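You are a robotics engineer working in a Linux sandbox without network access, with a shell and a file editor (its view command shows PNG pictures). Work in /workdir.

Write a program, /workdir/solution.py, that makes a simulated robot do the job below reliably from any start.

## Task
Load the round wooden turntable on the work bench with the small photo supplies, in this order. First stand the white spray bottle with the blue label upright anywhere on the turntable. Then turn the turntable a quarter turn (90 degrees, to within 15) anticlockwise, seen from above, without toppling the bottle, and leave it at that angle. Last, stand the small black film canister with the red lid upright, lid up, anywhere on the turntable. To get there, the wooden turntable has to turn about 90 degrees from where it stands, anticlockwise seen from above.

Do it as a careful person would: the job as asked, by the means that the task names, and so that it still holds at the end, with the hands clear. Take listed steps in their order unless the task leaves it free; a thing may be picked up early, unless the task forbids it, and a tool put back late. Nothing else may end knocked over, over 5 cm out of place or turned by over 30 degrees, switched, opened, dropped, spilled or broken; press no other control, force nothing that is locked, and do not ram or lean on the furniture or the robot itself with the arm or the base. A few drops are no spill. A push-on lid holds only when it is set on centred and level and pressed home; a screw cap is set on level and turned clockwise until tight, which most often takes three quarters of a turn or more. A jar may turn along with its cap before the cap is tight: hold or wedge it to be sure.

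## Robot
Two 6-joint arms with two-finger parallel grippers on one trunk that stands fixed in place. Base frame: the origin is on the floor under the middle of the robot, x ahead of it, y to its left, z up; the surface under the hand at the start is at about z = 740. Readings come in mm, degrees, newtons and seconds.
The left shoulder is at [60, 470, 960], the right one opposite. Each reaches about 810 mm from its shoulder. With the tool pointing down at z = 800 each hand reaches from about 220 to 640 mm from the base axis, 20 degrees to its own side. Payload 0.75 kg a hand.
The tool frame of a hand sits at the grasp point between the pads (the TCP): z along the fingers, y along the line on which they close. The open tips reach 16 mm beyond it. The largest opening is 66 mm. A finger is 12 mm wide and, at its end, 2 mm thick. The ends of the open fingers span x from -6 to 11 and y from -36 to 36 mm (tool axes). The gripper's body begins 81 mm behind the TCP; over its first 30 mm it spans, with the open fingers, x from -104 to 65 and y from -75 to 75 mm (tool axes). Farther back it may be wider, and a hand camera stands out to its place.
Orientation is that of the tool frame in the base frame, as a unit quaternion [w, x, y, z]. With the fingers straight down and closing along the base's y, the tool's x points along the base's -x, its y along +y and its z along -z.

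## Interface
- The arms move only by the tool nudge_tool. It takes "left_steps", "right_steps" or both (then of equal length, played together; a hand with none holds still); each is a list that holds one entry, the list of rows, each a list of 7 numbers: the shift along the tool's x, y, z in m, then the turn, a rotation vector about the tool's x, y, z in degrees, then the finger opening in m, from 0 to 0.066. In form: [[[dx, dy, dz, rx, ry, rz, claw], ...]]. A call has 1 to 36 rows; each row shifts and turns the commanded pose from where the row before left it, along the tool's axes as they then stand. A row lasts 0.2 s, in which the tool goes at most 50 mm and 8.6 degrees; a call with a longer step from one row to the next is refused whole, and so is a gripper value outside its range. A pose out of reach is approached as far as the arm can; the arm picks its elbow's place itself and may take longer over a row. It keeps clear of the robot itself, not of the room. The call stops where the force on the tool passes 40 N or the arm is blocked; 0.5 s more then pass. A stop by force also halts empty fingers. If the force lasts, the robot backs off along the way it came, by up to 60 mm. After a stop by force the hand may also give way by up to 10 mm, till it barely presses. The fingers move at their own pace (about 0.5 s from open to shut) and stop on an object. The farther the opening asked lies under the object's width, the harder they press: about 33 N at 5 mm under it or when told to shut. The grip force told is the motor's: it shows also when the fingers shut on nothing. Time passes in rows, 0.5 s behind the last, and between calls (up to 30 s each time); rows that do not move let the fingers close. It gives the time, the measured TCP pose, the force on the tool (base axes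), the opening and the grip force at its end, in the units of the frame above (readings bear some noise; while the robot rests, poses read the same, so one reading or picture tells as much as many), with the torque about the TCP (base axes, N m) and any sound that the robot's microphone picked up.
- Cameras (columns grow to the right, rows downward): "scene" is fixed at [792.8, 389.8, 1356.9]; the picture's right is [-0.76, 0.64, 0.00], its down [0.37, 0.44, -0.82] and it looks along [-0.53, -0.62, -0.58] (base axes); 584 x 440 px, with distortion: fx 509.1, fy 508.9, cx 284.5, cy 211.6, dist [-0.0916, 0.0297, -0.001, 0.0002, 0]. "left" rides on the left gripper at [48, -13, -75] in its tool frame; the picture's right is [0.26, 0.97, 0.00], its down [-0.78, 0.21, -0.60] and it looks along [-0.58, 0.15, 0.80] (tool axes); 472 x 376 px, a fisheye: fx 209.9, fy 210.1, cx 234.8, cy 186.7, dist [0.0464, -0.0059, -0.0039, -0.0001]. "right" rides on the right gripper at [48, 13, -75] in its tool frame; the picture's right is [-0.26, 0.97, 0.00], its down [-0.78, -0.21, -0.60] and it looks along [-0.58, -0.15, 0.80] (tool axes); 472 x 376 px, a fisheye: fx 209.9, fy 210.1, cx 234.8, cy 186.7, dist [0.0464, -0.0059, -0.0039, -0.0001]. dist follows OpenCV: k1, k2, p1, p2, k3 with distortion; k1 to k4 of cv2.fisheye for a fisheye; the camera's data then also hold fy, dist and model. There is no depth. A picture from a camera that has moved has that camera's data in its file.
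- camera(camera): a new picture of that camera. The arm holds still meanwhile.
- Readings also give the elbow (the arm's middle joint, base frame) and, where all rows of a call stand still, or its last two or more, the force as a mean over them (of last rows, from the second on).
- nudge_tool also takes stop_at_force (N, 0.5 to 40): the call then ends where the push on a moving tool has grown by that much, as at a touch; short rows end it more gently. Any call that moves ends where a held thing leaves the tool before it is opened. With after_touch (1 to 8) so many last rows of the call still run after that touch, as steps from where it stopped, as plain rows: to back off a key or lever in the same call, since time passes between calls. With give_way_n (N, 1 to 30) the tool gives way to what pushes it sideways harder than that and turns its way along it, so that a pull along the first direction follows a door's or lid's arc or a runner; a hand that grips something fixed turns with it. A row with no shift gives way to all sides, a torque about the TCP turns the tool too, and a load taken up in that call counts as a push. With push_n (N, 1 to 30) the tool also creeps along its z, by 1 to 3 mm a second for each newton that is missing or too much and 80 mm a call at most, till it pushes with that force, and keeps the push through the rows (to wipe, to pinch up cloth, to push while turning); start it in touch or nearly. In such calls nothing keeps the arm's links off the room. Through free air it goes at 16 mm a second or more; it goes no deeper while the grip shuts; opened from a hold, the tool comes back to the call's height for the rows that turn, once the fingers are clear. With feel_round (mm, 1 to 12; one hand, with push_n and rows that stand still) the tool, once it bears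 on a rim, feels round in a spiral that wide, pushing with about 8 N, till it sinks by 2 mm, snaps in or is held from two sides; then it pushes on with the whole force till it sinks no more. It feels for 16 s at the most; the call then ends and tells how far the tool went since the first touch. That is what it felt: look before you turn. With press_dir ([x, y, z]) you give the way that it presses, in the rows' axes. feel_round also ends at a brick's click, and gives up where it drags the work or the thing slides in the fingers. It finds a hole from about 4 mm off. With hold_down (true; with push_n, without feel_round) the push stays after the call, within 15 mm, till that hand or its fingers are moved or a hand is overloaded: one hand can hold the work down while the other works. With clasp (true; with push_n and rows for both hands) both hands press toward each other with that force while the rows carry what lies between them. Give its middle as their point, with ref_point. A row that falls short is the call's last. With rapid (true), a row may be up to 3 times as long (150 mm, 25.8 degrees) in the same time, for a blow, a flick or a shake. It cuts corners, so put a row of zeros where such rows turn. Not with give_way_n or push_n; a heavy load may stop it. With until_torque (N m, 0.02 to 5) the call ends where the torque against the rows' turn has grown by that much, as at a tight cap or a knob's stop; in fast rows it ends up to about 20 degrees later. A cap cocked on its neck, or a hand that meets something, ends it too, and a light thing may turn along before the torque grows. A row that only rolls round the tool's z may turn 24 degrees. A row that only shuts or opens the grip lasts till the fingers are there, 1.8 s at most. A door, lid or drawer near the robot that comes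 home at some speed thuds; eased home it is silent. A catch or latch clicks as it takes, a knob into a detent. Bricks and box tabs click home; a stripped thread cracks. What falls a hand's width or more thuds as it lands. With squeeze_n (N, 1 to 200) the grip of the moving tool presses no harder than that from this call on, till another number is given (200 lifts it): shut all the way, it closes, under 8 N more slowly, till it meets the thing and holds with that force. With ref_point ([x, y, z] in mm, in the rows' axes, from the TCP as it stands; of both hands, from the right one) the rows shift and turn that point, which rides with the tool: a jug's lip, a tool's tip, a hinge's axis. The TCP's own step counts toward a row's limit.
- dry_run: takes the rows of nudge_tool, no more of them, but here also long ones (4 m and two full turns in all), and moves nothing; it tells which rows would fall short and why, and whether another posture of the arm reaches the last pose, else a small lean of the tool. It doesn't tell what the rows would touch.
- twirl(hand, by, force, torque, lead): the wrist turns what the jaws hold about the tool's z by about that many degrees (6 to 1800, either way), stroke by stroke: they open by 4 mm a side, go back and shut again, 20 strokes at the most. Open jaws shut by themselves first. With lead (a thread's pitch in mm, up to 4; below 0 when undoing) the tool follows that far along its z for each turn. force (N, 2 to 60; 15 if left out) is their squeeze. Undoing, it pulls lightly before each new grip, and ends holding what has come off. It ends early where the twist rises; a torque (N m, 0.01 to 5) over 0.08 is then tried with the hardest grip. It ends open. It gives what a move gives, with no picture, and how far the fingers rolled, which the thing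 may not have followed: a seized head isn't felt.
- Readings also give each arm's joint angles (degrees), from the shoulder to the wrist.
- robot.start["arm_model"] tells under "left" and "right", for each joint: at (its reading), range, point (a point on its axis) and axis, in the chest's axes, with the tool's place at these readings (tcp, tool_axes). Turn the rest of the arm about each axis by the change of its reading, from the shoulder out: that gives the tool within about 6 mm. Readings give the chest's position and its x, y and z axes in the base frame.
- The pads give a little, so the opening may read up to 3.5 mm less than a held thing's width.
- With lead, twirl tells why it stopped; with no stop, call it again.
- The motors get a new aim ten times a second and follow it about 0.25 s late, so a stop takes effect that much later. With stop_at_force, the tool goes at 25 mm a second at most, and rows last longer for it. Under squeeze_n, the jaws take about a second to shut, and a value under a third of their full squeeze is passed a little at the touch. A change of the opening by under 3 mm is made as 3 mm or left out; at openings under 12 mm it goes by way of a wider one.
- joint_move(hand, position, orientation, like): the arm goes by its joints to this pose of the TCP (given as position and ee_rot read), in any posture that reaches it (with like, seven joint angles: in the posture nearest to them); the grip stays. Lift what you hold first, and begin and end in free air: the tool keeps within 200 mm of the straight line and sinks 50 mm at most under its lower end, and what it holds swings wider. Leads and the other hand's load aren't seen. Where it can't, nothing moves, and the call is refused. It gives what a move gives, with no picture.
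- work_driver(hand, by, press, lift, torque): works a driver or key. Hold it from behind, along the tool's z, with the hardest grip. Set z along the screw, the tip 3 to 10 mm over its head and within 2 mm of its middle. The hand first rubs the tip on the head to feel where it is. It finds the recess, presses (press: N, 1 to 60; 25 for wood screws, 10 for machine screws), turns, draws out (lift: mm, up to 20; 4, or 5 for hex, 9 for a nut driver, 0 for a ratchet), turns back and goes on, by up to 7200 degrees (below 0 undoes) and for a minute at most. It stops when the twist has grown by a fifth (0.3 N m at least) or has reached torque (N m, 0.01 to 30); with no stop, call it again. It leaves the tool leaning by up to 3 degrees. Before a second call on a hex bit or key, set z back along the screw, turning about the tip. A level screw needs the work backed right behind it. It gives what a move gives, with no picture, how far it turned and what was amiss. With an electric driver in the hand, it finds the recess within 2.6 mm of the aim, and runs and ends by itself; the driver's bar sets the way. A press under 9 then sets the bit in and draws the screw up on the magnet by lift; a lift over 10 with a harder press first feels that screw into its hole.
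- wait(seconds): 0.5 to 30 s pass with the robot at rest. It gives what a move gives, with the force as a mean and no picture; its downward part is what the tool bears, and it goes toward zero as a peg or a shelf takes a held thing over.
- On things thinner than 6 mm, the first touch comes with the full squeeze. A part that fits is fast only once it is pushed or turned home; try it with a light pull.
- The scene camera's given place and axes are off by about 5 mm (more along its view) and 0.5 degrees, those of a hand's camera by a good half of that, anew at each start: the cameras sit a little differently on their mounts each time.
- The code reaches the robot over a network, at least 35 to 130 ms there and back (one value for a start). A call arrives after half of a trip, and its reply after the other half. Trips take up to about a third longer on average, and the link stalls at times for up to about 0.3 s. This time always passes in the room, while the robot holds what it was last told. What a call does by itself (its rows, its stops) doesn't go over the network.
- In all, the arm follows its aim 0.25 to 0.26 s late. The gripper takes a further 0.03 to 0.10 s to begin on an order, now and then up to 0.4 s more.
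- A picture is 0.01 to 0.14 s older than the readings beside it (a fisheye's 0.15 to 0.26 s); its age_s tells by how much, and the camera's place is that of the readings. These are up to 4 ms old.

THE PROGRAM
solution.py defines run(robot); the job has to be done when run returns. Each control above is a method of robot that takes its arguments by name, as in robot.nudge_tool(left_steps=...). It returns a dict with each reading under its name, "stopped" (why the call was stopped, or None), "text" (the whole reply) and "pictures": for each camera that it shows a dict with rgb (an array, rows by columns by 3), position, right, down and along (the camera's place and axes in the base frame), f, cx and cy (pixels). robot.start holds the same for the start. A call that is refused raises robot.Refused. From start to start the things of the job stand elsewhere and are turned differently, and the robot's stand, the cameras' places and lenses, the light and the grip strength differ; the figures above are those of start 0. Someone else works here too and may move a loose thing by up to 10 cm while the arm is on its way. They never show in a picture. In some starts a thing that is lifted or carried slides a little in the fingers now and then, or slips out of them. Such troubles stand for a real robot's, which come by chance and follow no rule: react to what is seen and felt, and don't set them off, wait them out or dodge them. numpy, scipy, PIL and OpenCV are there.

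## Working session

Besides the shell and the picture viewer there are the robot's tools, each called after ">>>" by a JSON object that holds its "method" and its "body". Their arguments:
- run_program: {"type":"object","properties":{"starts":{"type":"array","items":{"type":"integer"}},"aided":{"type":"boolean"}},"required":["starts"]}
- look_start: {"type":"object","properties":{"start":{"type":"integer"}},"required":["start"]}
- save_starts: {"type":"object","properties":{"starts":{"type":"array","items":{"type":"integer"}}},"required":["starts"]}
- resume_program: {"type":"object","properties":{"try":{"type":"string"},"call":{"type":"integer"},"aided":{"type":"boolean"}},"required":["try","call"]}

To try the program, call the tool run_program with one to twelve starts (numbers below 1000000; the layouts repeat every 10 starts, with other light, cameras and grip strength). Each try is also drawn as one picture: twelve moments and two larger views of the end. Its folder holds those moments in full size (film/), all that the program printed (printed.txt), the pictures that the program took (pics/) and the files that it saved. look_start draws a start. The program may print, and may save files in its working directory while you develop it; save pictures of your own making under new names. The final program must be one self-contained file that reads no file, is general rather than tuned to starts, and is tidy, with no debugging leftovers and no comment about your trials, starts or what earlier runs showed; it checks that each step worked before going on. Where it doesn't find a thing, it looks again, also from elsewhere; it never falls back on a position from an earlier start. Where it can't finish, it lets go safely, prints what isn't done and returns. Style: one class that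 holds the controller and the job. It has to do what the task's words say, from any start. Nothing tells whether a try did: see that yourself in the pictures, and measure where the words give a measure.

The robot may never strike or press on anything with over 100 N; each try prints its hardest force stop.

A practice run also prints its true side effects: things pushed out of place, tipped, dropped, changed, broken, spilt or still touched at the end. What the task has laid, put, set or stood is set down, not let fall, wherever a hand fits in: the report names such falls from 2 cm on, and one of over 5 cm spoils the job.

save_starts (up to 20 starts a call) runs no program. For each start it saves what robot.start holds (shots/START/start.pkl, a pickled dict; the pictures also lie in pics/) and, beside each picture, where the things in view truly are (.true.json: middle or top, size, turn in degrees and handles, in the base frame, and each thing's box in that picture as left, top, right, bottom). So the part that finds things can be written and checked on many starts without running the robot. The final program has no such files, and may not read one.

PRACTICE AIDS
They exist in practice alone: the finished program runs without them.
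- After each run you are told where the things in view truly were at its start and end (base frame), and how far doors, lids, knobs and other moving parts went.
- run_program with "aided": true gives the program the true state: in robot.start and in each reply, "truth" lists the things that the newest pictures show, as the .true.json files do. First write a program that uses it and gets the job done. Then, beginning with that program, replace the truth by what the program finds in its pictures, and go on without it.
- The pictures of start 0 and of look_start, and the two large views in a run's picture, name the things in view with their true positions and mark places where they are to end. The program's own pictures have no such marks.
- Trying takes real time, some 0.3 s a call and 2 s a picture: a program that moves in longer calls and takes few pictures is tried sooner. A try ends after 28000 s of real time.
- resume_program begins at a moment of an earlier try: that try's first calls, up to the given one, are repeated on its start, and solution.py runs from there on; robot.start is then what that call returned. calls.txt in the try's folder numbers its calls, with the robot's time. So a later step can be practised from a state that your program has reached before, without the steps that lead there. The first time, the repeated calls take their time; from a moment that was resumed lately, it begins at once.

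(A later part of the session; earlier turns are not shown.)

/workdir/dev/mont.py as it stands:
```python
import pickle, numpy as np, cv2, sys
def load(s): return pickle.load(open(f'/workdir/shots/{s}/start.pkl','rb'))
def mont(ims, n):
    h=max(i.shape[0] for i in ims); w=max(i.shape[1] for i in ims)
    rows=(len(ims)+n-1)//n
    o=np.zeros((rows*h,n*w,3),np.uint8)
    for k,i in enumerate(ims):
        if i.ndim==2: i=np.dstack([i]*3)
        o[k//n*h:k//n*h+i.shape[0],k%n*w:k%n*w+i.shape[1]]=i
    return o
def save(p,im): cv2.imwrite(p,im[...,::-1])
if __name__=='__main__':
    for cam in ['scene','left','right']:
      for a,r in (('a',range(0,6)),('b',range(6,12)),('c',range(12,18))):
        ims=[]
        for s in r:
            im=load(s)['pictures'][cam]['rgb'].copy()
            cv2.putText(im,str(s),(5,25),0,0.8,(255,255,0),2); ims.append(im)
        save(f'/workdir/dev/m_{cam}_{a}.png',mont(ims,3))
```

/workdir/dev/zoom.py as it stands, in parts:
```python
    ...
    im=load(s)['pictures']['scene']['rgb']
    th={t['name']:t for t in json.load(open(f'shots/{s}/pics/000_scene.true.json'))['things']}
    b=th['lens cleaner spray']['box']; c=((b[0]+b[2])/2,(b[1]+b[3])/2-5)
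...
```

View /workdir/dev/z.png

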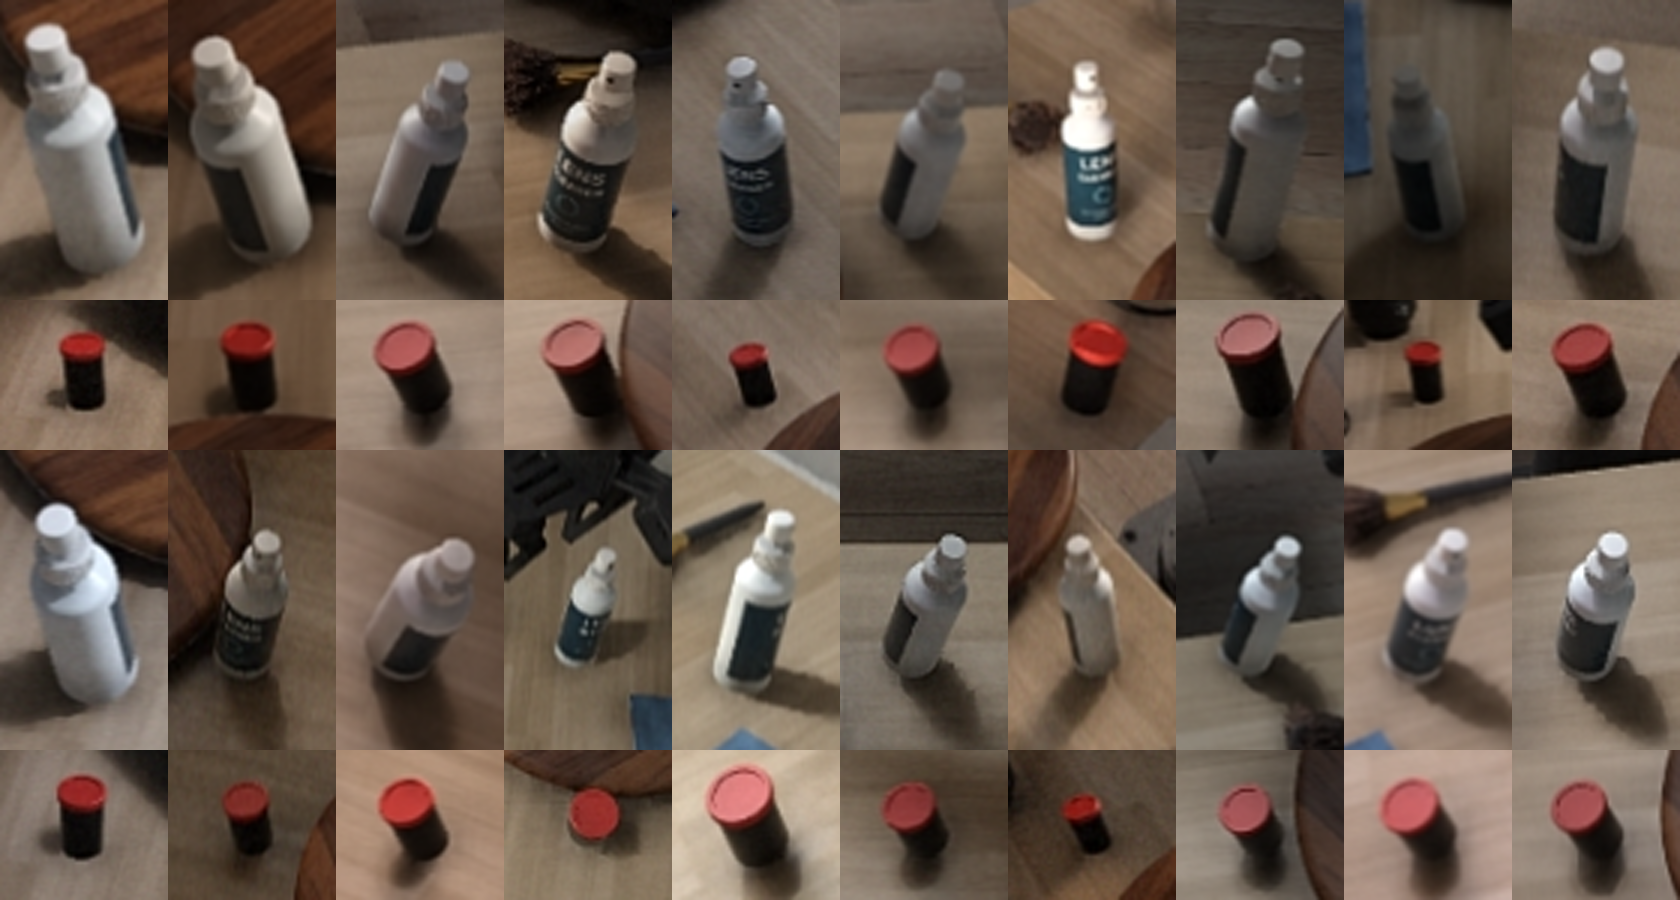

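```bash
cd /workdir; cat > dev/base.py <<'E'
import numpy as np, pickle, cv2
from scipy.spatial.transform import Rotation as Rot
def quat_R(q): return Rot.from_quat([q[1],q[2],q[3],q[0]]).as_matrix()
def tool_R(az,tilt,roll=0):
    return (Rot.from_euler('z',az,degrees=True)*Rot.from_euler('y',180-tilt,degrees=True)*Rot.from_euler('z',roll,degrees=True)).as_matrix()
SH={'left':np.array([60,470.]),'right':np.array([60,-470.])}
def azim(h,p):
    d=np.array(p[:2])-SH[h]; return np.degrees(np.arctan2(d[1],d[0]))
class X:
    def __init__(s,robot):
        s.r=robot; s.last=dict(robot.start); s.log=[('start',robot.start,None)]
        s.cmd={h:s.pose(h) for h in SH}; s.claw={h:66 for h in SH}
        s.truth={}; s.upd(robot.start)
    def upd(s,r):
        t=r.get('truth') or []
        if isinstance(t,dict): t=t.get('things',[])
        for x in t: s.truth[x['name']]=x
    def pose(s,h): return np.array(s.last[h+'_position'],float),quat_R(s.last[h+'_ee_rot'])
    def call(s,name,tag='',**k):
        r=getattr(s.r,name)(**k); s.last.update(r); s.upd(r); s.log.append((name+':'+tag,r,{h:s.cmd[h] for h in SH})); return r
    def go(s,h,p=None,R=None,claw=None,step=40,astep=8,hold=0,tag='',**k):
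        p0,R0=s.cmd[h]; p=p0 if p is None else np.array(p,float); R=R0 if R is None else R
        if claw is not None: s.claw[h]=claw
        rv=Rot.from_matrix(R0.T@R).as_rotvec(degrees=True)
        n=int(max(1,np.ceil(np.linalg.norm(p-p0)/step),np.ceil(np.linalg.norm(rv)/astep)))
        rows=[];Rc=R0
        for i in range(n):
            rows.append([*(Rc.T@(p-p0)/n/1000),*(rv/n),s.claw[h]/1000]); Rc=Rc@Rot.from_rotvec(rv/n,degrees=True).as_matrix()
        rows+=[[0]*6+[s.claw[h]/1000]]*hold
        s.cmd[h]=(p,R)
        r=s.call('nudge_tool',tag,**{h+'_steps':[[list(map(float,x)) for x in rows]]},**k)
        s.rep(h,tag,r); return r
    def rep(s,h,tag,r):
        q,Q=s.pose(h); p,R=s.cmd[h]
        print(f"{tag:10s} t={r.get('clock')} pos",q.round(1),'err',(q-p).round(1),Rot.from_matrix(Q@R.T).as_rotvec(degrees=True).round(1),'F',r.get(h+'_ft_force'),'op',r.get(h+'_opening'),r.get(h+'_grip_force'),'stop',r['stopped'],list(r['pictures']))
    def pics(s,*c,tag=''):
        for x in c: s.call('camera',tag,camera=x)
    def save(s): pickle.dump(s.log,open('log.pkl','wb'))
E
cat dev/base.py > solution.py; cat >> solution.py <<'E'
def run(robot):
    x=X(robot)
    try:
        print(type(robot.start['truth']), [a for a in dir(robot) if not a.startswith('_')])
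        h='left'
        b=np.array(x.truth['lens cleaner spray']['centre']); tt=np.array(x.truth['turntable platter']['top'])
        R=tool_R(azim(h,b),30)
        g=np.array([b[0],b[1],815])
        r=x.go(h,g-R[:,2]*150,R,tag='hover'); print(r['text'])
        r=x.go(h,tag='zero')
        r=x.go(h,tag='zero')
        r=x.call('camera',camera=h); print(r['text']); print(list(r))
        b=np.array(x.truth['lens cleaner spray']['centre']); g=np.array([b[0],b[1],815]); print(b)
        x.go(h,g-R[:,2]*80,R,tag='pre'); x.pics(h,'scene')
        b=np.array(x.truth['lens cleaner spray']['centre']); g=np.array([b[0],b[1],815]); print(b)
        x.go(h,g-R[:,2]*40,R,tag='pre',step=15); x.pics(h)
        x.go(h,g,R,tag='at',step=10); x.pics(h,'scene')
        r=x.go(h,claw=0,tag='shut'); print(r['text']); x.pics(h); print(x.truth['lens cleaner spray'])
        x.go(h,g+[0,0,60],tag='lift',step=15); x.pics(h,'scene'); print(x.truth['lens cleaner spray'])
        R=tool_R(azim(h,tt),30)
        x.go(h,[tt[0],tt[1],815+60],R,tag='carry',step=25); x.pics(h,'scene'); print(x.truth['lens cleaner spray'])
        for z in range(45,20,-3):
            x.go(h,[tt[0],tt[1],815+z],R,tag='down',step=5,hold=2)
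        x.pics(h,'scene'); print(x.truth['lens cleaner spray'])
        x.go(h,claw=66,tag='open'); x.pics(h); print(x.truth['lens cleaner spray'])
        x.go(h,x.cmd[h][0]-R[:,2]*130,tag='back',step=20); x.pics(h,'scene'); print(x.truth['lens cleaner spray'],x.truth['wooden turntable'])
    finally: x.save()
E
```

```text
(no output)
```

>>> {"method": "run_program", "body": {"starts": [5], "aided": true}}

```text
start 5: the program ran to its end; ended at 27 s after 36 calls; force stops 0; side effects: none; picture: runs/002_start5/film.png
truly, at the start (base frame, mm): lens cleaner spray middle [479.0, 327.0, 801.0], turned -69.0 degrees; turntable platter top [525.0, 100.0, 773.0], turned -90.0 degrees; wooden turntable middle [525.0, 100.0, 763.0], turned to -0.0 degrees (shut 0.0, open 360.0); film canister middle [502.0, -150.0, 765.0], turned -90.0 degrees; lens cleaner pump head middle [479.0, 327.0, 875.0], slid to -0.0 (shut 0.0, open 5.0); film canister lid middle [502.0, -150.0, 791.0], turned -90.0 degrees; wide-angle lens front cap middle [682.0, -282.0, 841.0], turned -70.0 degrees
truly, at the end (base frame, mm): lens cleaner spray middle [530.0, 88.0, 834.0], turned -85.0 degrees; turntable platter top [525.0, 100.0, 773.0], turned -87.0 degrees; wooden turntable middle [525.0, 100.0, 763.0], turned to 3.4 degrees (shut 0.0, open 360.0); film canister middle [502.0, -150.0, 765.0], turned -90.0 degrees; lens cleaner pump head middle [530.0, 88.0, 908.0], slid to -0.0 (shut 0.0, open 5.0); film canister lid middle [502.0, -150.0, 791.0], turned -90.0 degrees; lens cloth middle [765.0, 348.0, 743.0], its own corners [[667.0, 427.0, 744.0], [685.0, 250.0, 743.0], [863.0, 268.0, 745.0], [845.0, 446.0, 743.0]], 100% lying open; clear uv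 filter middle [745.0, -105.0, 743.0], turned -80.0 degrees; dust brush middle [500.0, 550.0, 756.0], turned -90.0 degrees; wide-angle lens front cap middle [682.0, -282.0, 841.0], turned -70.0 degrees; grey filter case lid middle [849.0, 10.0, 756.0], turned to -0.0 degrees (shut 0.0, open 125.0); grey filter case middle [849.0, 10.0, 747.0], turned -96.0 degrees
truly, parts that move: wooden turntable turns from 0 (shut) to 360 (open) degrees: -0 at the start, -0 to 3.4 on the way, 3.4 at the end; lens cleaner pump head slides from 0 (shut) to 5 (open) mm: -0 at the start, -0 to -0 on the way, -0 at the end; grey filter case lid turns from 0 (shut) to 125 (open) degrees: -0 at the start, -0 to -0 on the way, -0 at the end; wide-angle lens focus ring turns from 0 (shut) to 120 (open) degrees: 0 at the start, 0 to 0 on the way, 0 at the end
0.3] F [-2.7, 1.8, -12.3] op 38.7 30.3 stop None []
{'name': 'lens cleaner spray', 'centre': [472.0, 322.0, 844.0], 'size': [40.0, 40.0, 122.0], 'yaw': -67.0, 'tilt': 2, 'foot_top_z': [782.0, 906.0]}
carry      t=13.0 pos [523.2 103.2 875.6] err [-1.8  3.2  0.6] [0.1 0.  0.3] F [-15.5, 14.9, -1.2] op 38.7 29.8 stop None []
{'name': 'lens cleaner spray', 'centre': [522.0, 94.0, 855.0], 'size': [40.0, 40.0, 122.0], 'yaw': -85.0, 'tilt': 2, 'foot_top_z': [793.0, 917.0]}
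down       t=14.7 pos [525.5 100.  864.5] err [0.5 0.  4.5] [-0.3 -0.3  0.2] F [-0.8, -0.1, 5.1] op 38.7 29.9 stop None []
down       t=15.9 pos [525.8  99.7 861.7] err [ 0.8 -0.3  4.7] [-0.4 -0.3  0.1] F [2.4, -1.9, 4.5] op 38.7 29.8 stop None []
down       t=17.0 pos [525.7  99.7 858.2] err [ 0.7 -0.3  4.2] [-0.3 -0.2  0.1] F [1.7, -1.7, 5.3] op 38.7 29.2 stop None []
down       t=18.2 pos [525.9  99.5 855.1] err [ 0.9 -0.5  4.1] [-0.2 -0.2  0.2] F [0.9, -0.4, 4.9] op 38.7 29.2 stop None []
down       t=19.4 pos [526.7  98.8 854.9] err [ 1.7 -1.2  6.9] [-0.5 -0.5  0.1] F [3.0, -2.6, 8.0] op 38.7 30.2 stop None []
down       t=20.6 pos [527.8  98.1 855. ] err [ 2.8 -1.9 10. ] [-0.8 -0.8  0.2] F [1.7, -0.8, 8.9] op 38.7 29.0 stop None []
down       t=21.8 pos [528.2  97.8 854.9] err [ 3.2 -2.2 12.9] [-0.9 -1.   0.2] F [-2.3, 0.6, 11.2] op 38.7 29.3 stop None []
down       t=22.9 pos [528.9  97.1 854.8] err [ 3.9 -2.9 15.8] [-1.1 -1.3  0.3] F [-6.9, 5.8, 8.5] op 38.7 29.9 stop None []
down       t=24.1 pos [529.   97.  854.8] err [ 4.  -3.  18.8] [-1.1 -1.3  0.3] F [-6.0, 5.4, 11.9] op 38.7 29.2 stop None []
{'name': 'lens cleaner spray', 'centre': [528.0, 87.0, 835.0], 'size': [40.0, 40.0, 122.0], 'yaw': -85.0, 'tilt': 3, 'foot_top_z': [773.0, 897.0]}
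open       t=25.2 pos [527.5  98.6 842.9] err [ 2.5 -1.4  6.9] [-0.4 -0.4  0.2] F [1.9, -0.7, 4.5] op 65.6 0.1 stop None []
{'name': 'lens cleaner spray', 'centre': [530.0, 88.0, 834.0], 'size': [40.0, 40.0, 122.0], 'yaw': -85.0, 'tilt': 0, 'foot_top_z': [773.0, 895.0]}
back       t=27.3 pos [476.1 140.9 936.2] err [  2.    0.4 -12.4] [0.9 0.9 0.3] F [15.7, -12.6, -2.4] op 65.6 0.0 stop None []
{'name': 'lens cleaner spray', 'centre': [530.0, 88.0, 834.0], 'size': [40.0, 40.0, 122.0], 'yaw': -85.0, 'tilt': 0, 'foot_top_z': [773.0, 895.0]} {'name': 'wooden turntable', 'centre': [525.0, 100.0, 763.0], 'handles': [[360.0, 90.0, 763.0]], 'moves': 'turns', 'axis': [0.0, 0.0, 1.0], 'pivot': [525.0, 100.0, 751.0], 'now': 3.4, 'shut_open': [0.0, 360.0]}
```

```bash
cd /workdir; ls runs runs/002_start5 runs/002_start5/pics; head -90 runs/002_start5/printed.txt | cut -c1-260 | grep -v '^right\|^chest'
```

```text
runs:
002_start5

runs/002_start5:
calls.txt
film
film.png
log.pkl
pics
printed.txt
solution.py

runs/002_start5/pics:
000_left.json
000_left.png
000_right.json
000_right.png
000_scene.json
000_scene.png
004_left.json
004_left.png
006_left.json
006_left.png
007_scene.json
007_scene.png
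009_left.json
009_left.png
011_left.json
011_left.png
012_scene.json
012_scene.png
014_left.json
014_left.png
016_left.json
016_left.png
017_scene.json
017_scene.png
019_left.json
019_left.png
020_scene.json
020_scene.png
032_left.json
032_left.png
033_scene.json
033_scene.png
035_left.json
035_left.png
037_left.json
037_left.png
038_scene.json
038_scene.png
<class 'list'> ['Refused', 'start']
hover      t=1.6 pos [408.6 349.9 940.7] err [ 0.6 -1.3 -4.2] [ 0.4  1.2 -0.3] F [15.5, -5.3, -1.8] op 65.9 0.2 stop None []
clock: 1.6
left_position: [408.6, 349.9, 940.7]
left_ee_rot: [0.245, 0.161, 0.955, -0.041]
left_ft_force: [15.5, -5.3, -1.8]
left_torque: [0.09, 0.13, -0.01]
left_opening: 65.9
left_grip_force: 0.2
left_joint angles: [19.0, -8.8, 0.0, 128.8, 0.0, 31.2, -0.1]
left_elbow: [72.0, 466.0, 1265.9]
left joints allow a turn about the tool's z of: [170.0, -170.0]
zero       t=2.3 pos [408.9 350.5 940. ] err [ 0.9 -0.7 -4.9] [ 0.2  0.9 -0.1] F [14.5, -7.2, 0.5] op 65.9 0.0 stop None []
zero       t=3.1 pos [408.7 350.6 939.9] err [ 0.7 -0.6 -5. ] [ 0.2  0.9 -0.1] F [13.9, -5.5, -1.0] op 65.9 0.0 stop None []
taken
['stopped', 'text', 'taken', 'truth', 'pictures']
[479. 327. 801.]
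pre        t=4.2 pos [437.5 340.6 886.3] err [-3.6  0.7  2. ] [-0.   0.2 -0.1] F [-13.3, 4.0, 1.9] op 65.9 0.0 stop None []
[479. 327. 801.]
pre        t=5.5 pos [456.3 334.4 851.8] err [-3.8  0.9  2.2] [-0.2  0.3 -0.2] F [-13.4, 4.1, 4.0] op 65.9 0.0 stop None []
at         t=7.2 pos [476.  327.3 817.7] err [-3.   0.3  2.7] [-0.2  0.4 -0.1] F [-12.5, 4.5, 6.0] op 65.9 0.1 stop None []
shut       t=8.8 pos [476.8 327.3 817.4] err [-2.2  0.3  2.4] [-0.1  0.3  0.2] F [-13.1, 5.0, 2.7] op 38.7 29.5 stop None []
clock: 8.8
left_position: [476.8, 327.3, 817.4]
left_ee_rot: [0.253, 0.156, 0.954, -0.043]
left_ft_force: [-13.1, 5.0, 2.7]
left_mean force: [-12.36, 4.94, 2.79]
left_torque: [-0.17, -0.3, 0.04]
left_opening: 38.7
left_grip_force: 29.5
left_joint angles: [18.9, 18.9, 0.0, 122.3, 0.5, 9.2, -0.3]
left_elbow: [204.9, 420.0, 1225.1]
left joints allow a turn about the tool's z of: [180.0, -180.0]
{'name': 'lens cleaner spray', 'centre': [477.0, 319.0, 801.0], 'size': [40.0, 40.0, 122.0], 'yaw': -68.0, 'tilt': 0, 'foot_top_z': [740.0, 862.0]}
lift       t=10.2 pos [472.5 328.7 860.3] err [ -6.5   1.7 -14.7] [0.7 2.3 0.3] F [-2.7, 1.8, -12.3] op 38.7 30.3 stop None []
{'name': 'lens cleaner spray', 'centre': [472.0, 322.0, 844.0], 'size': [40.0, 40.0, 122.0], 'yaw': -67.0, 'tilt': 2, 'foot_top_z': [782.0, 906.0]}
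carry      t=13.0 pos [523.2 103.2 875.6] err [-1.8  3.2  0.6] [0.1 0.  0.3] F [-15.5, 14.9, -1.2] op 38.7 29.8 stop None []
{'name': 'lens cleaner spray', 'centre': [522.0, 94.0, 855.0], 'size': [40.0, 40.0, 122.0], 'yaw': -85.0, 'tilt': 2, 'foot_top_z': [793.0, 917.0]}
down       t=14.7 pos [525.5 100.  864.5] err [0.5 0.  4.5] [-0.3 -0.3  0.2] F [-0.8, -0.1, 5.1] op 38.7 29.9 stop None []
down       t=15.9 pos [525.8  99.7 861.7] err [ 0.8 -0.3  4.7] [-0.4 -0.3  0.1] F [2.4, -1.9, 4.5] op 38.7 29.8 stop None []
down       t=17.0 pos [525.7  99.7 858.2] err [ 0.7 -0.3  4.2] [-0.3 -0.2  0.1] F [1.7, -1.7, 5.3] op 38.7 29.2 stop None []
down       t=18.2 pos [525.9  99.5 855.1] err [ 0.9 -0.5  4.1] [-0.2 -0.2  0.2] F [0.9, -0.4, 4.9] op 38.7 29.2 stop None []
down       t=19.4 pos [526.7  98.8 854.9] err [ 1.7 -1.2  6.9] [-0.5 -0.5  0.1] F [3.0, -2.6, 8.0] op 38.7 30.2 stop None []
down       t=20.6 pos [527.8  98.1 855. ] err [ 2.8 -1.9 10. ] [-0.8 -0.8  0.2] F [1.7, -0.8, 8.9] op 38.7 29.0 stop None []
down       t=21.8 pos [528.2  97.8 854.9] err [ 3.2 -2.2 12.9] [-0.9 -1.   0.2] F [-2.3, 0.6, 11.2] op 38.7 29.3 stop None []
down       t=22.9 pos [528.9  97.1 854.8] err [ 3.9 -2.9 15.8] [-1.1 -1.3  0.3] F [-6.9, 5.8, 8.5] op 38.7 29.9 stop None []
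down       t=24.1 pos [529.   97.  854.8] err [ 4.  -3.  18.8] [-1.1 -1.3  0.3] F [-6.0, 5.4, 11.9] op 38.7 29.2 stop None []
{'name': 'lens cleaner spray', 'centre': [528.0, 87.0, 835.0], 'size': [40.0, 40.0, 122.0], 'yaw': -85.0, 'tilt': 3, 'foot_top_z': [773.0, 897.0]}
open       t=25.2 pos [527.5  98.6 842.9] err [ 2.5 -1.4  6.9] [-0.4 -0.4  0.2] F [1.9, -0.7, 4.5] op 65.6 0.1 stop None []
{'name': 'lens cleaner spray', 'centre': [530.0, 88.0, 834.0], 'size': [40.0, 40.0, 122.0], 'yaw': -85.0, 'tilt': 0, 'foot_top_z': [773.0, 895.0]}
back       t=27.3 pos [476.1 140.9 936.2] err [  2.    0.4 -12.4] [0.9 0.9 0.3] F [15.7, -12.6, -2.4] op 65.6 0.0 stop None []
{'name': 'lens cleaner spray', 'centre': [530.0, 88.0, 834.0], 'size': [40.0, 40.0, 122.0], 'yaw': -85.0, 'tilt': 0, 'foot_top_z': [773.0, 895.0]} {'name': 'wooden turntable', 'centre': [525.0, 100.0, 763.0], 'handles': [[360.0, 90.0, 763.0]], 'moves': 'turns'
```

View /workdir/runs/002_start5/film.png

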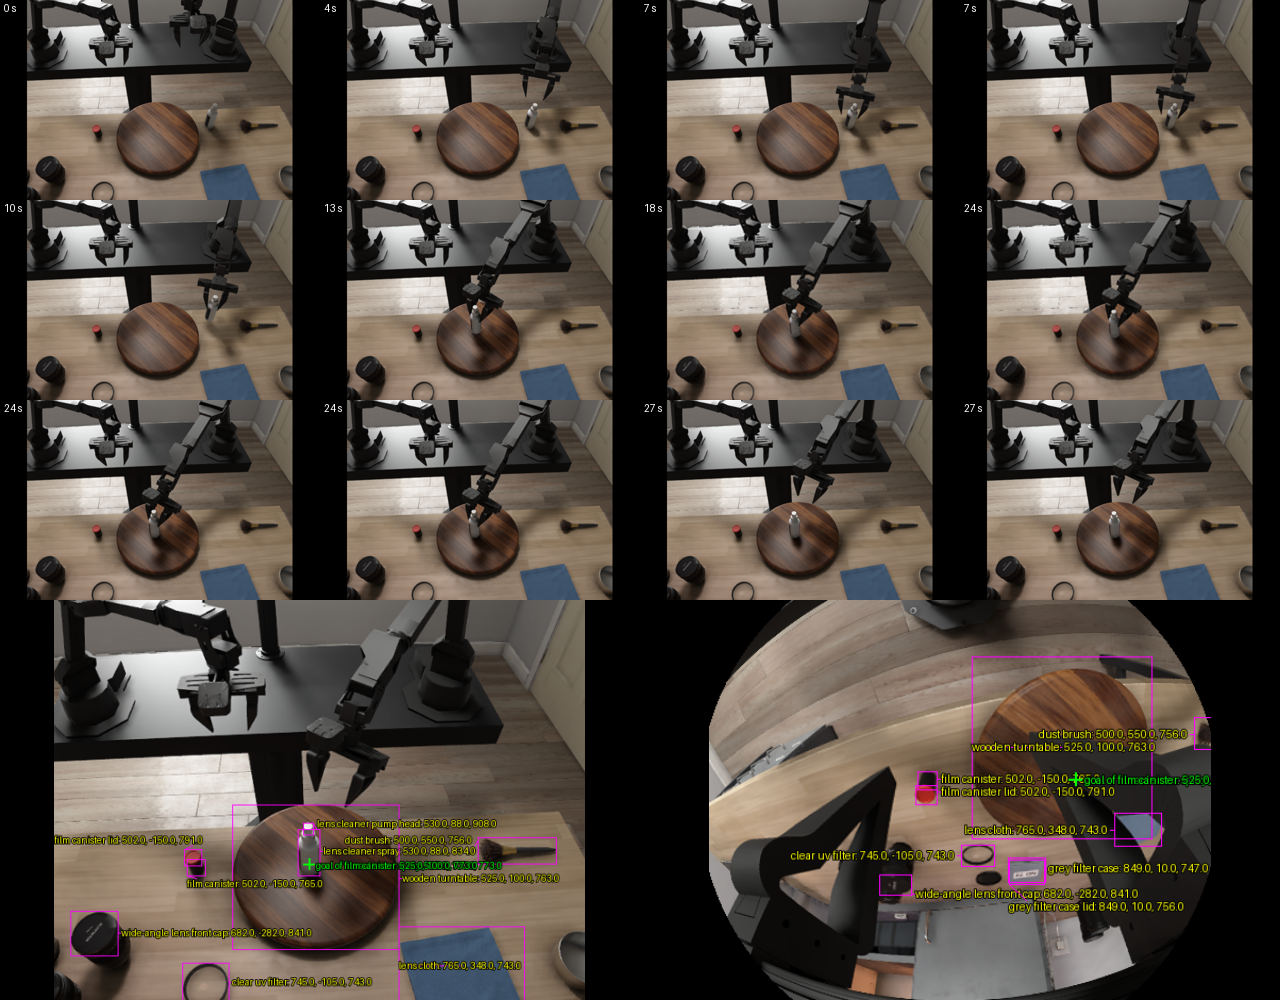

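```bash
cd /workdir; cat > dev/runm.py <<'E'
import sys,glob; sys.path.insert(0,'/workdir/dev')
from mont import *
d=sys.argv[1]; pat=sys.argv[2]; n=int(sys.argv[3]) if len(sys.argv)>3 else 3; sc=float(sys.argv[4]) if len(sys.argv)>4 else 1
fs=sorted(sum([glob.glob(f'/workdir/runs/{d}*/pics/{p}.png') for p in pat.split(',')],[]))
ims=[]
for f in fs:
    im=cv2.imread(f)[...,::-1]; im=cv2.resize(im,None,fx=sc,fy=sc,interpolation=cv2.INTER_AREA if sc<1 else cv2.INTER_CUBIC).copy()
    cv2.putText(im,f.split('/')[-1][:-4],(3,14),0,0.45,(255,255,0),1); ims.append(im)
save('/workdir/dev/z.png',mont(ims,n))
E
python3 dev/runm.py 002 '00[469]_left,01*_left,03[57]_left' 3
```

```text
(no output)
```

View /workdir/dev/z.png

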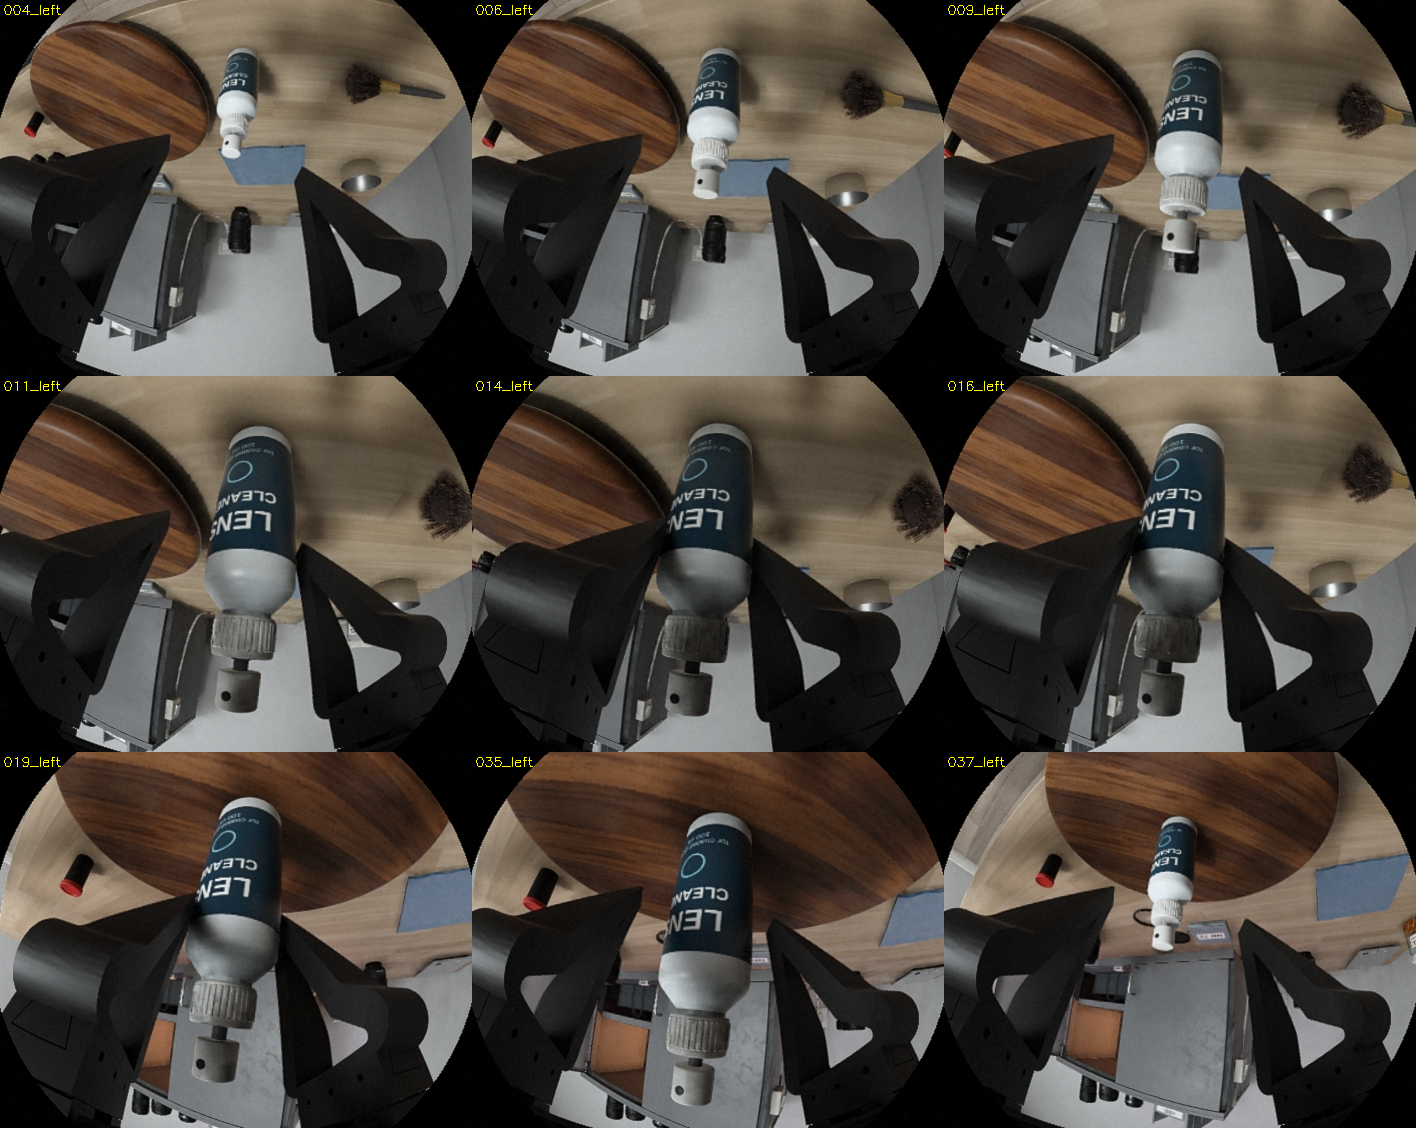

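>>> {"method": "save_starts", "body": {"starts": [20,21,22,23,24,25,26,27,28,29,30,31,32,33,34,35,36,37,38,39]}}

```text
shots/20: start.pkl, pics/000_scene.true.json, pics/000_right.true.json, pics/000_left.true.json
shots/21: start.pkl, pics/000_scene.true.json, pics/000_right.true.json, pics/000_left.true.json
shots/22: start.pkl, pics/000_scene.true.json, pics/000_right.true.json, pics/000_left.true.json
shots/23: start.pkl, pics/000_scene.true.json, pics/000_right.true.json, pics/000_left.true.json
shots/24: start.pkl, pics/000_scene.true.json, pics/000_right.true.json, pics/000_left.true.json
shots/25: start.pkl, pics/000_scene.true.json, pics/000_right.true.json, pics/000_left.true.json
shots/26: start.pkl, pics/000_scene.true.json, pics/000_right.true.json, pics/000_left.true.json
shots/27: start.pkl, pics/000_scene.true.json, pics/000_right.true.json, pics/000_left.true.json
shots/28: start.pkl, pics/000_scene.true.json, pics/000_right.true.json, pics/000_left.true.json
shots/29: start.pkl, pics/000_scene.true.json, pics/000_right.true.json, pics/000_left.true.json
shots/30: start.pkl, pics/000_scene.true.json, pics/000_right.true.json, pics/000_left.true.json
shots/31: start.pkl, pics/000_scene.true.json, pics/000_right.true.json, pics/000_left.true.json
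shots/32: start.pkl, pics/000_scene.true.json, pics/000_right.true.json, pics/000_left.true.json
shots/33: start.pkl, pics/000_scene.true.json, pics/000_right.true.json, pics/000_left.true.json
shots/34: start.pkl, pics/000_scene.true.json, pics/000_right.true.json, pics/000_left.true.json
shots/35: start.pkl, pics/000_scene.true.json, pics/000_right.true.json, pics/000_left.true.json
shots/36: start.pkl, pics/000_scene.true.json, pics/000_right.true.json, pics/000_left.true.json
shots/37: start.pkl, pics/000_scene.true.json, pics/000_right.true.json, pics/000_left.true.json
shots/38: start.pkl, pics/000_scene.true.json, pics/000_right.true.json, pics/000_left.true.json
shots/39: start.pkl, pics/000_scene.true.json, pics/000_right.true.json, pics/000_left.true.json
```

>>> {"method": "save_starts", "body": {"starts": [40,41,42,43,44,45,46,47,48,49,50,51,52,53,54,55,56,57,58,59]}}

```text
shots/40: start.pkl, pics/000_scene.true.json, pics/000_right.true.json, pics/000_left.true.json
shots/41: start.pkl, pics/000_scene.true.json, pics/000_right.true.json, pics/000_left.true.json
shots/42: start.pkl, pics/000_scene.true.json, pics/000_right.true.json, pics/000_left.true.json
shots/43: start.pkl, pics/000_scene.true.json, pics/000_right.true.json, pics/000_left.true.json
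shots/44: start.pkl, pics/000_scene.true.json, pics/000_right.true.json, pics/000_left.true.json
shots/45: start.pkl, pics/000_scene.true.json, pics/000_right.true.json, pics/000_left.true.json
shots/46: start.pkl, pics/000_scene.true.json, pics/000_right.true.json, pics/000_left.true.json
shots/47: start.pkl, pics/000_scene.true.json, pics/000_right.true.json, pics/000_left.true.json
shots/48: start.pkl, pics/000_scene.true.json, pics/000_right.true.json, pics/000_left.true.json
shots/49: start.pkl, pics/000_scene.true.json, pics/000_right.true.json, pics/000_left.true.json
shots/50: start.pkl, pics/000_scene.true.json, pics/000_right.true.json, pics/000_left.true.json
shots/51: start.pkl, pics/000_scene.true.json, pics/000_right.true.json, pics/000_left.true.json
shots/52: start.pkl, pics/000_scene.true.json, pics/000_right.true.json, pics/000_left.true.json
shots/53: start.pkl, pics/000_scene.true.json, pics/000_right.true.json, pics/000_left.true.json
shots/54: start.pkl, pics/000_scene.true.json, pics/000_right.true.json, pics/000_left.true.json
shots/55: start.pkl, pics/000_scene.true.json, pics/000_right.true.json, pics/000_left.true.json
shots/56: start.pkl, pics/000_scene.true.json, pics/000_right.true.json, pics/000_left.true.json
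shots/57: start.pkl, pics/000_scene.true.json, pics/000_right.true.json, pics/000_left.true.json
shots/58: start.pkl, pics/000_scene.true.json, pics/000_right.true.json, pics/000_left.true.json
shots/59: start.pkl, pics/000_scene.true.json, pics/000_right.true.json, pics/000_left.true.json
```

>>> {"method": "save_starts", "body": {"starts": [60,61,62,63,64,65,66,67,68,69,70,71,72,73,74,75,76,77,78,79]}}

```text
shots/60: start.pkl, pics/000_scene.true.json, pics/000_right.true.json, pics/000_left.true.json
shots/61: start.pkl, pics/000_scene.true.json, pics/000_right.true.json, pics/000_left.true.json
shots/62: start.pkl, pics/000_scene.true.json, pics/000_right.true.json, pics/000_left.true.json
shots/63: start.pkl, pics/000_scene.true.json, pics/000_right.true.json, pics/000_left.true.json
shots/64: start.pkl, pics/000_scene.true.json, pics/000_right.true.json, pics/000_left.true.json
shots/65: start.pkl, pics/000_scene.true.json, pics/000_right.true.json, pics/000_left.true.json
shots/66: start.pkl, pics/000_scene.true.json, pics/000_right.true.json, pics/000_left.true.json
shots/67: start.pkl, pics/000_scene.true.json, pics/000_right.true.json, pics/000_left.true.json
shots/68: start.pkl, pics/000_scene.true.json, pics/000_right.true.json, pics/000_left.true.json
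shots/69: start.pkl, pics/000_scene.true.json, pics/000_right.true.json, pics/000_left.true.json
shots/70: start.pkl, pics/000_scene.true.json, pics/000_right.true.json, pics/000_left.true.json
shots/71: start.pkl, pics/000_scene.true.json, pics/000_right.true.json, pics/000_left.true.json
shots/72: start.pkl, pics/000_scene.true.json, pics/000_right.true.json, pics/000_left.true.json
shots/73: start.pkl, pics/000_scene.true.json, pics/000_right.true.json, pics/000_left.true.json
shots/74: start.pkl, pics/000_scene.true.json, pics/000_right.true.json, pics/000_left.true.json
shots/75: start.pkl, pics/000_scene.true.json, pics/000_right.true.json, pics/000_left.true.json
shots/76: start.pkl, pics/000_scene.true.json, pics/000_right.true.json, pics/000_left.true.json
shots/77: start.pkl, pics/000_scene.true.json, pics/000_right.true.json, pics/000_left.true.json
shots/78: start.pkl, pics/000_scene.true.json, pics/000_right.true.json, pics/000_left.true.json
shots/79: start.pkl, pics/000_scene.true.json, pics/000_right.true.json, pics/000_left.true.json
```

>>> {"method": "save_starts", "body": {"starts": [80,81,82,83,84,85,86,87,88,89,90,91,92,93,94,95,96,97,98,99]}}

```text
shots/80: start.pkl, pics/000_scene.true.json, pics/000_right.true.json, pics/000_left.true.json
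shots/81: start.pkl, pics/000_scene.true.json, pics/000_right.true.json, pics/000_left.true.json
shots/82: start.pkl, pics/000_scene.true.json, pics/000_right.true.json, pics/000_left.true.json
shots/83: start.pkl, pics/000_scene.true.json, pics/000_right.true.json, pics/000_left.true.json
shots/84: start.pkl, pics/000_scene.true.json, pics/000_right.true.json, pics/000_left.true.json
shots/85: start.pkl, pics/000_scene.true.json, pics/000_right.true.json, pics/000_left.true.json
shots/86: start.pkl, pics/000_scene.true.json, pics/000_right.true.json, pics/000_left.true.json
shots/87: start.pkl, pics/000_scene.true.json, pics/000_right.true.json, pics/000_left.true.json
shots/88: start.pkl, pics/000_scene.true.json, pics/000_right.true.json, pics/000_left.true.json
shots/89: start.pkl, pics/000_scene.true.json, pics/000_right.true.json, pics/000_left.true.json
shots/90: start.pkl, pics/000_scene.true.json, pics/000_right.true.json, pics/000_left.true.json
shots/91: start.pkl, pics/000_scene.true.json, pics/000_right.true.json, pics/000_left.true.json
shots/92: start.pkl, pics/000_scene.true.json, pics/000_right.true.json, pics/000_left.true.json
shots/93: start.pkl, pics/000_scene.true.json, pics/000_right.true.json, pics/000_left.true.json
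shots/94: start.pkl, pics/000_scene.true.json, pics/000_right.true.json, pics/000_left.true.json
shots/95: start.pkl, pics/000_scene.true.json, pics/000_right.true.json, pics/000_left.true.json
shots/96: start.pkl, pics/000_scene.true.json, pics/000_right.true.json, pics/000_left.true.json
shots/97: start.pkl, pics/000_scene.true.json, pics/000_right.true.json, pics/000_left.true.json
shots/98: start.pkl, pics/000_scene.true.json, pics/000_right.true.json, pics/000_left.true.json
shots/99: start.pkl, pics/000_scene.true.json, pics/000_right.true.json, pics/000_left.true.json
```

```bash
cd /workdir; python3 - <<'E'
import sys; sys.path.insert(0,'dev')
from mont import *
import json
ims=[]
for s in range(20,100):
    p=load(s)['pictures']['scene']
    th={t['name']:t for t in json.load(open(f'shots/{s}/pics/000_scene.true.json'))['things']}
    miss=[n for n in ('lens cleaner spray','film canister','film canister lid','wooden turntable') if n not in th]
    if miss: print(s,miss)
    im=cv2.resize(p['rgb'],None,fx=0.36,fy=0.36,interpolation=cv2.INTER_AREA)
    cv2.putText(im,str(s),(2,14),0,0.5,(255,255,0),1); ims.append(im)
save('dev/z.png',mont(ims[:56],8))
E
```

```text
39 ['film canister lid']
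48 ['film canister lid']
49 ['film canister lid']
59 ['film canister lid']
63 ['film canister lid']
99 ['film canister lid']
```

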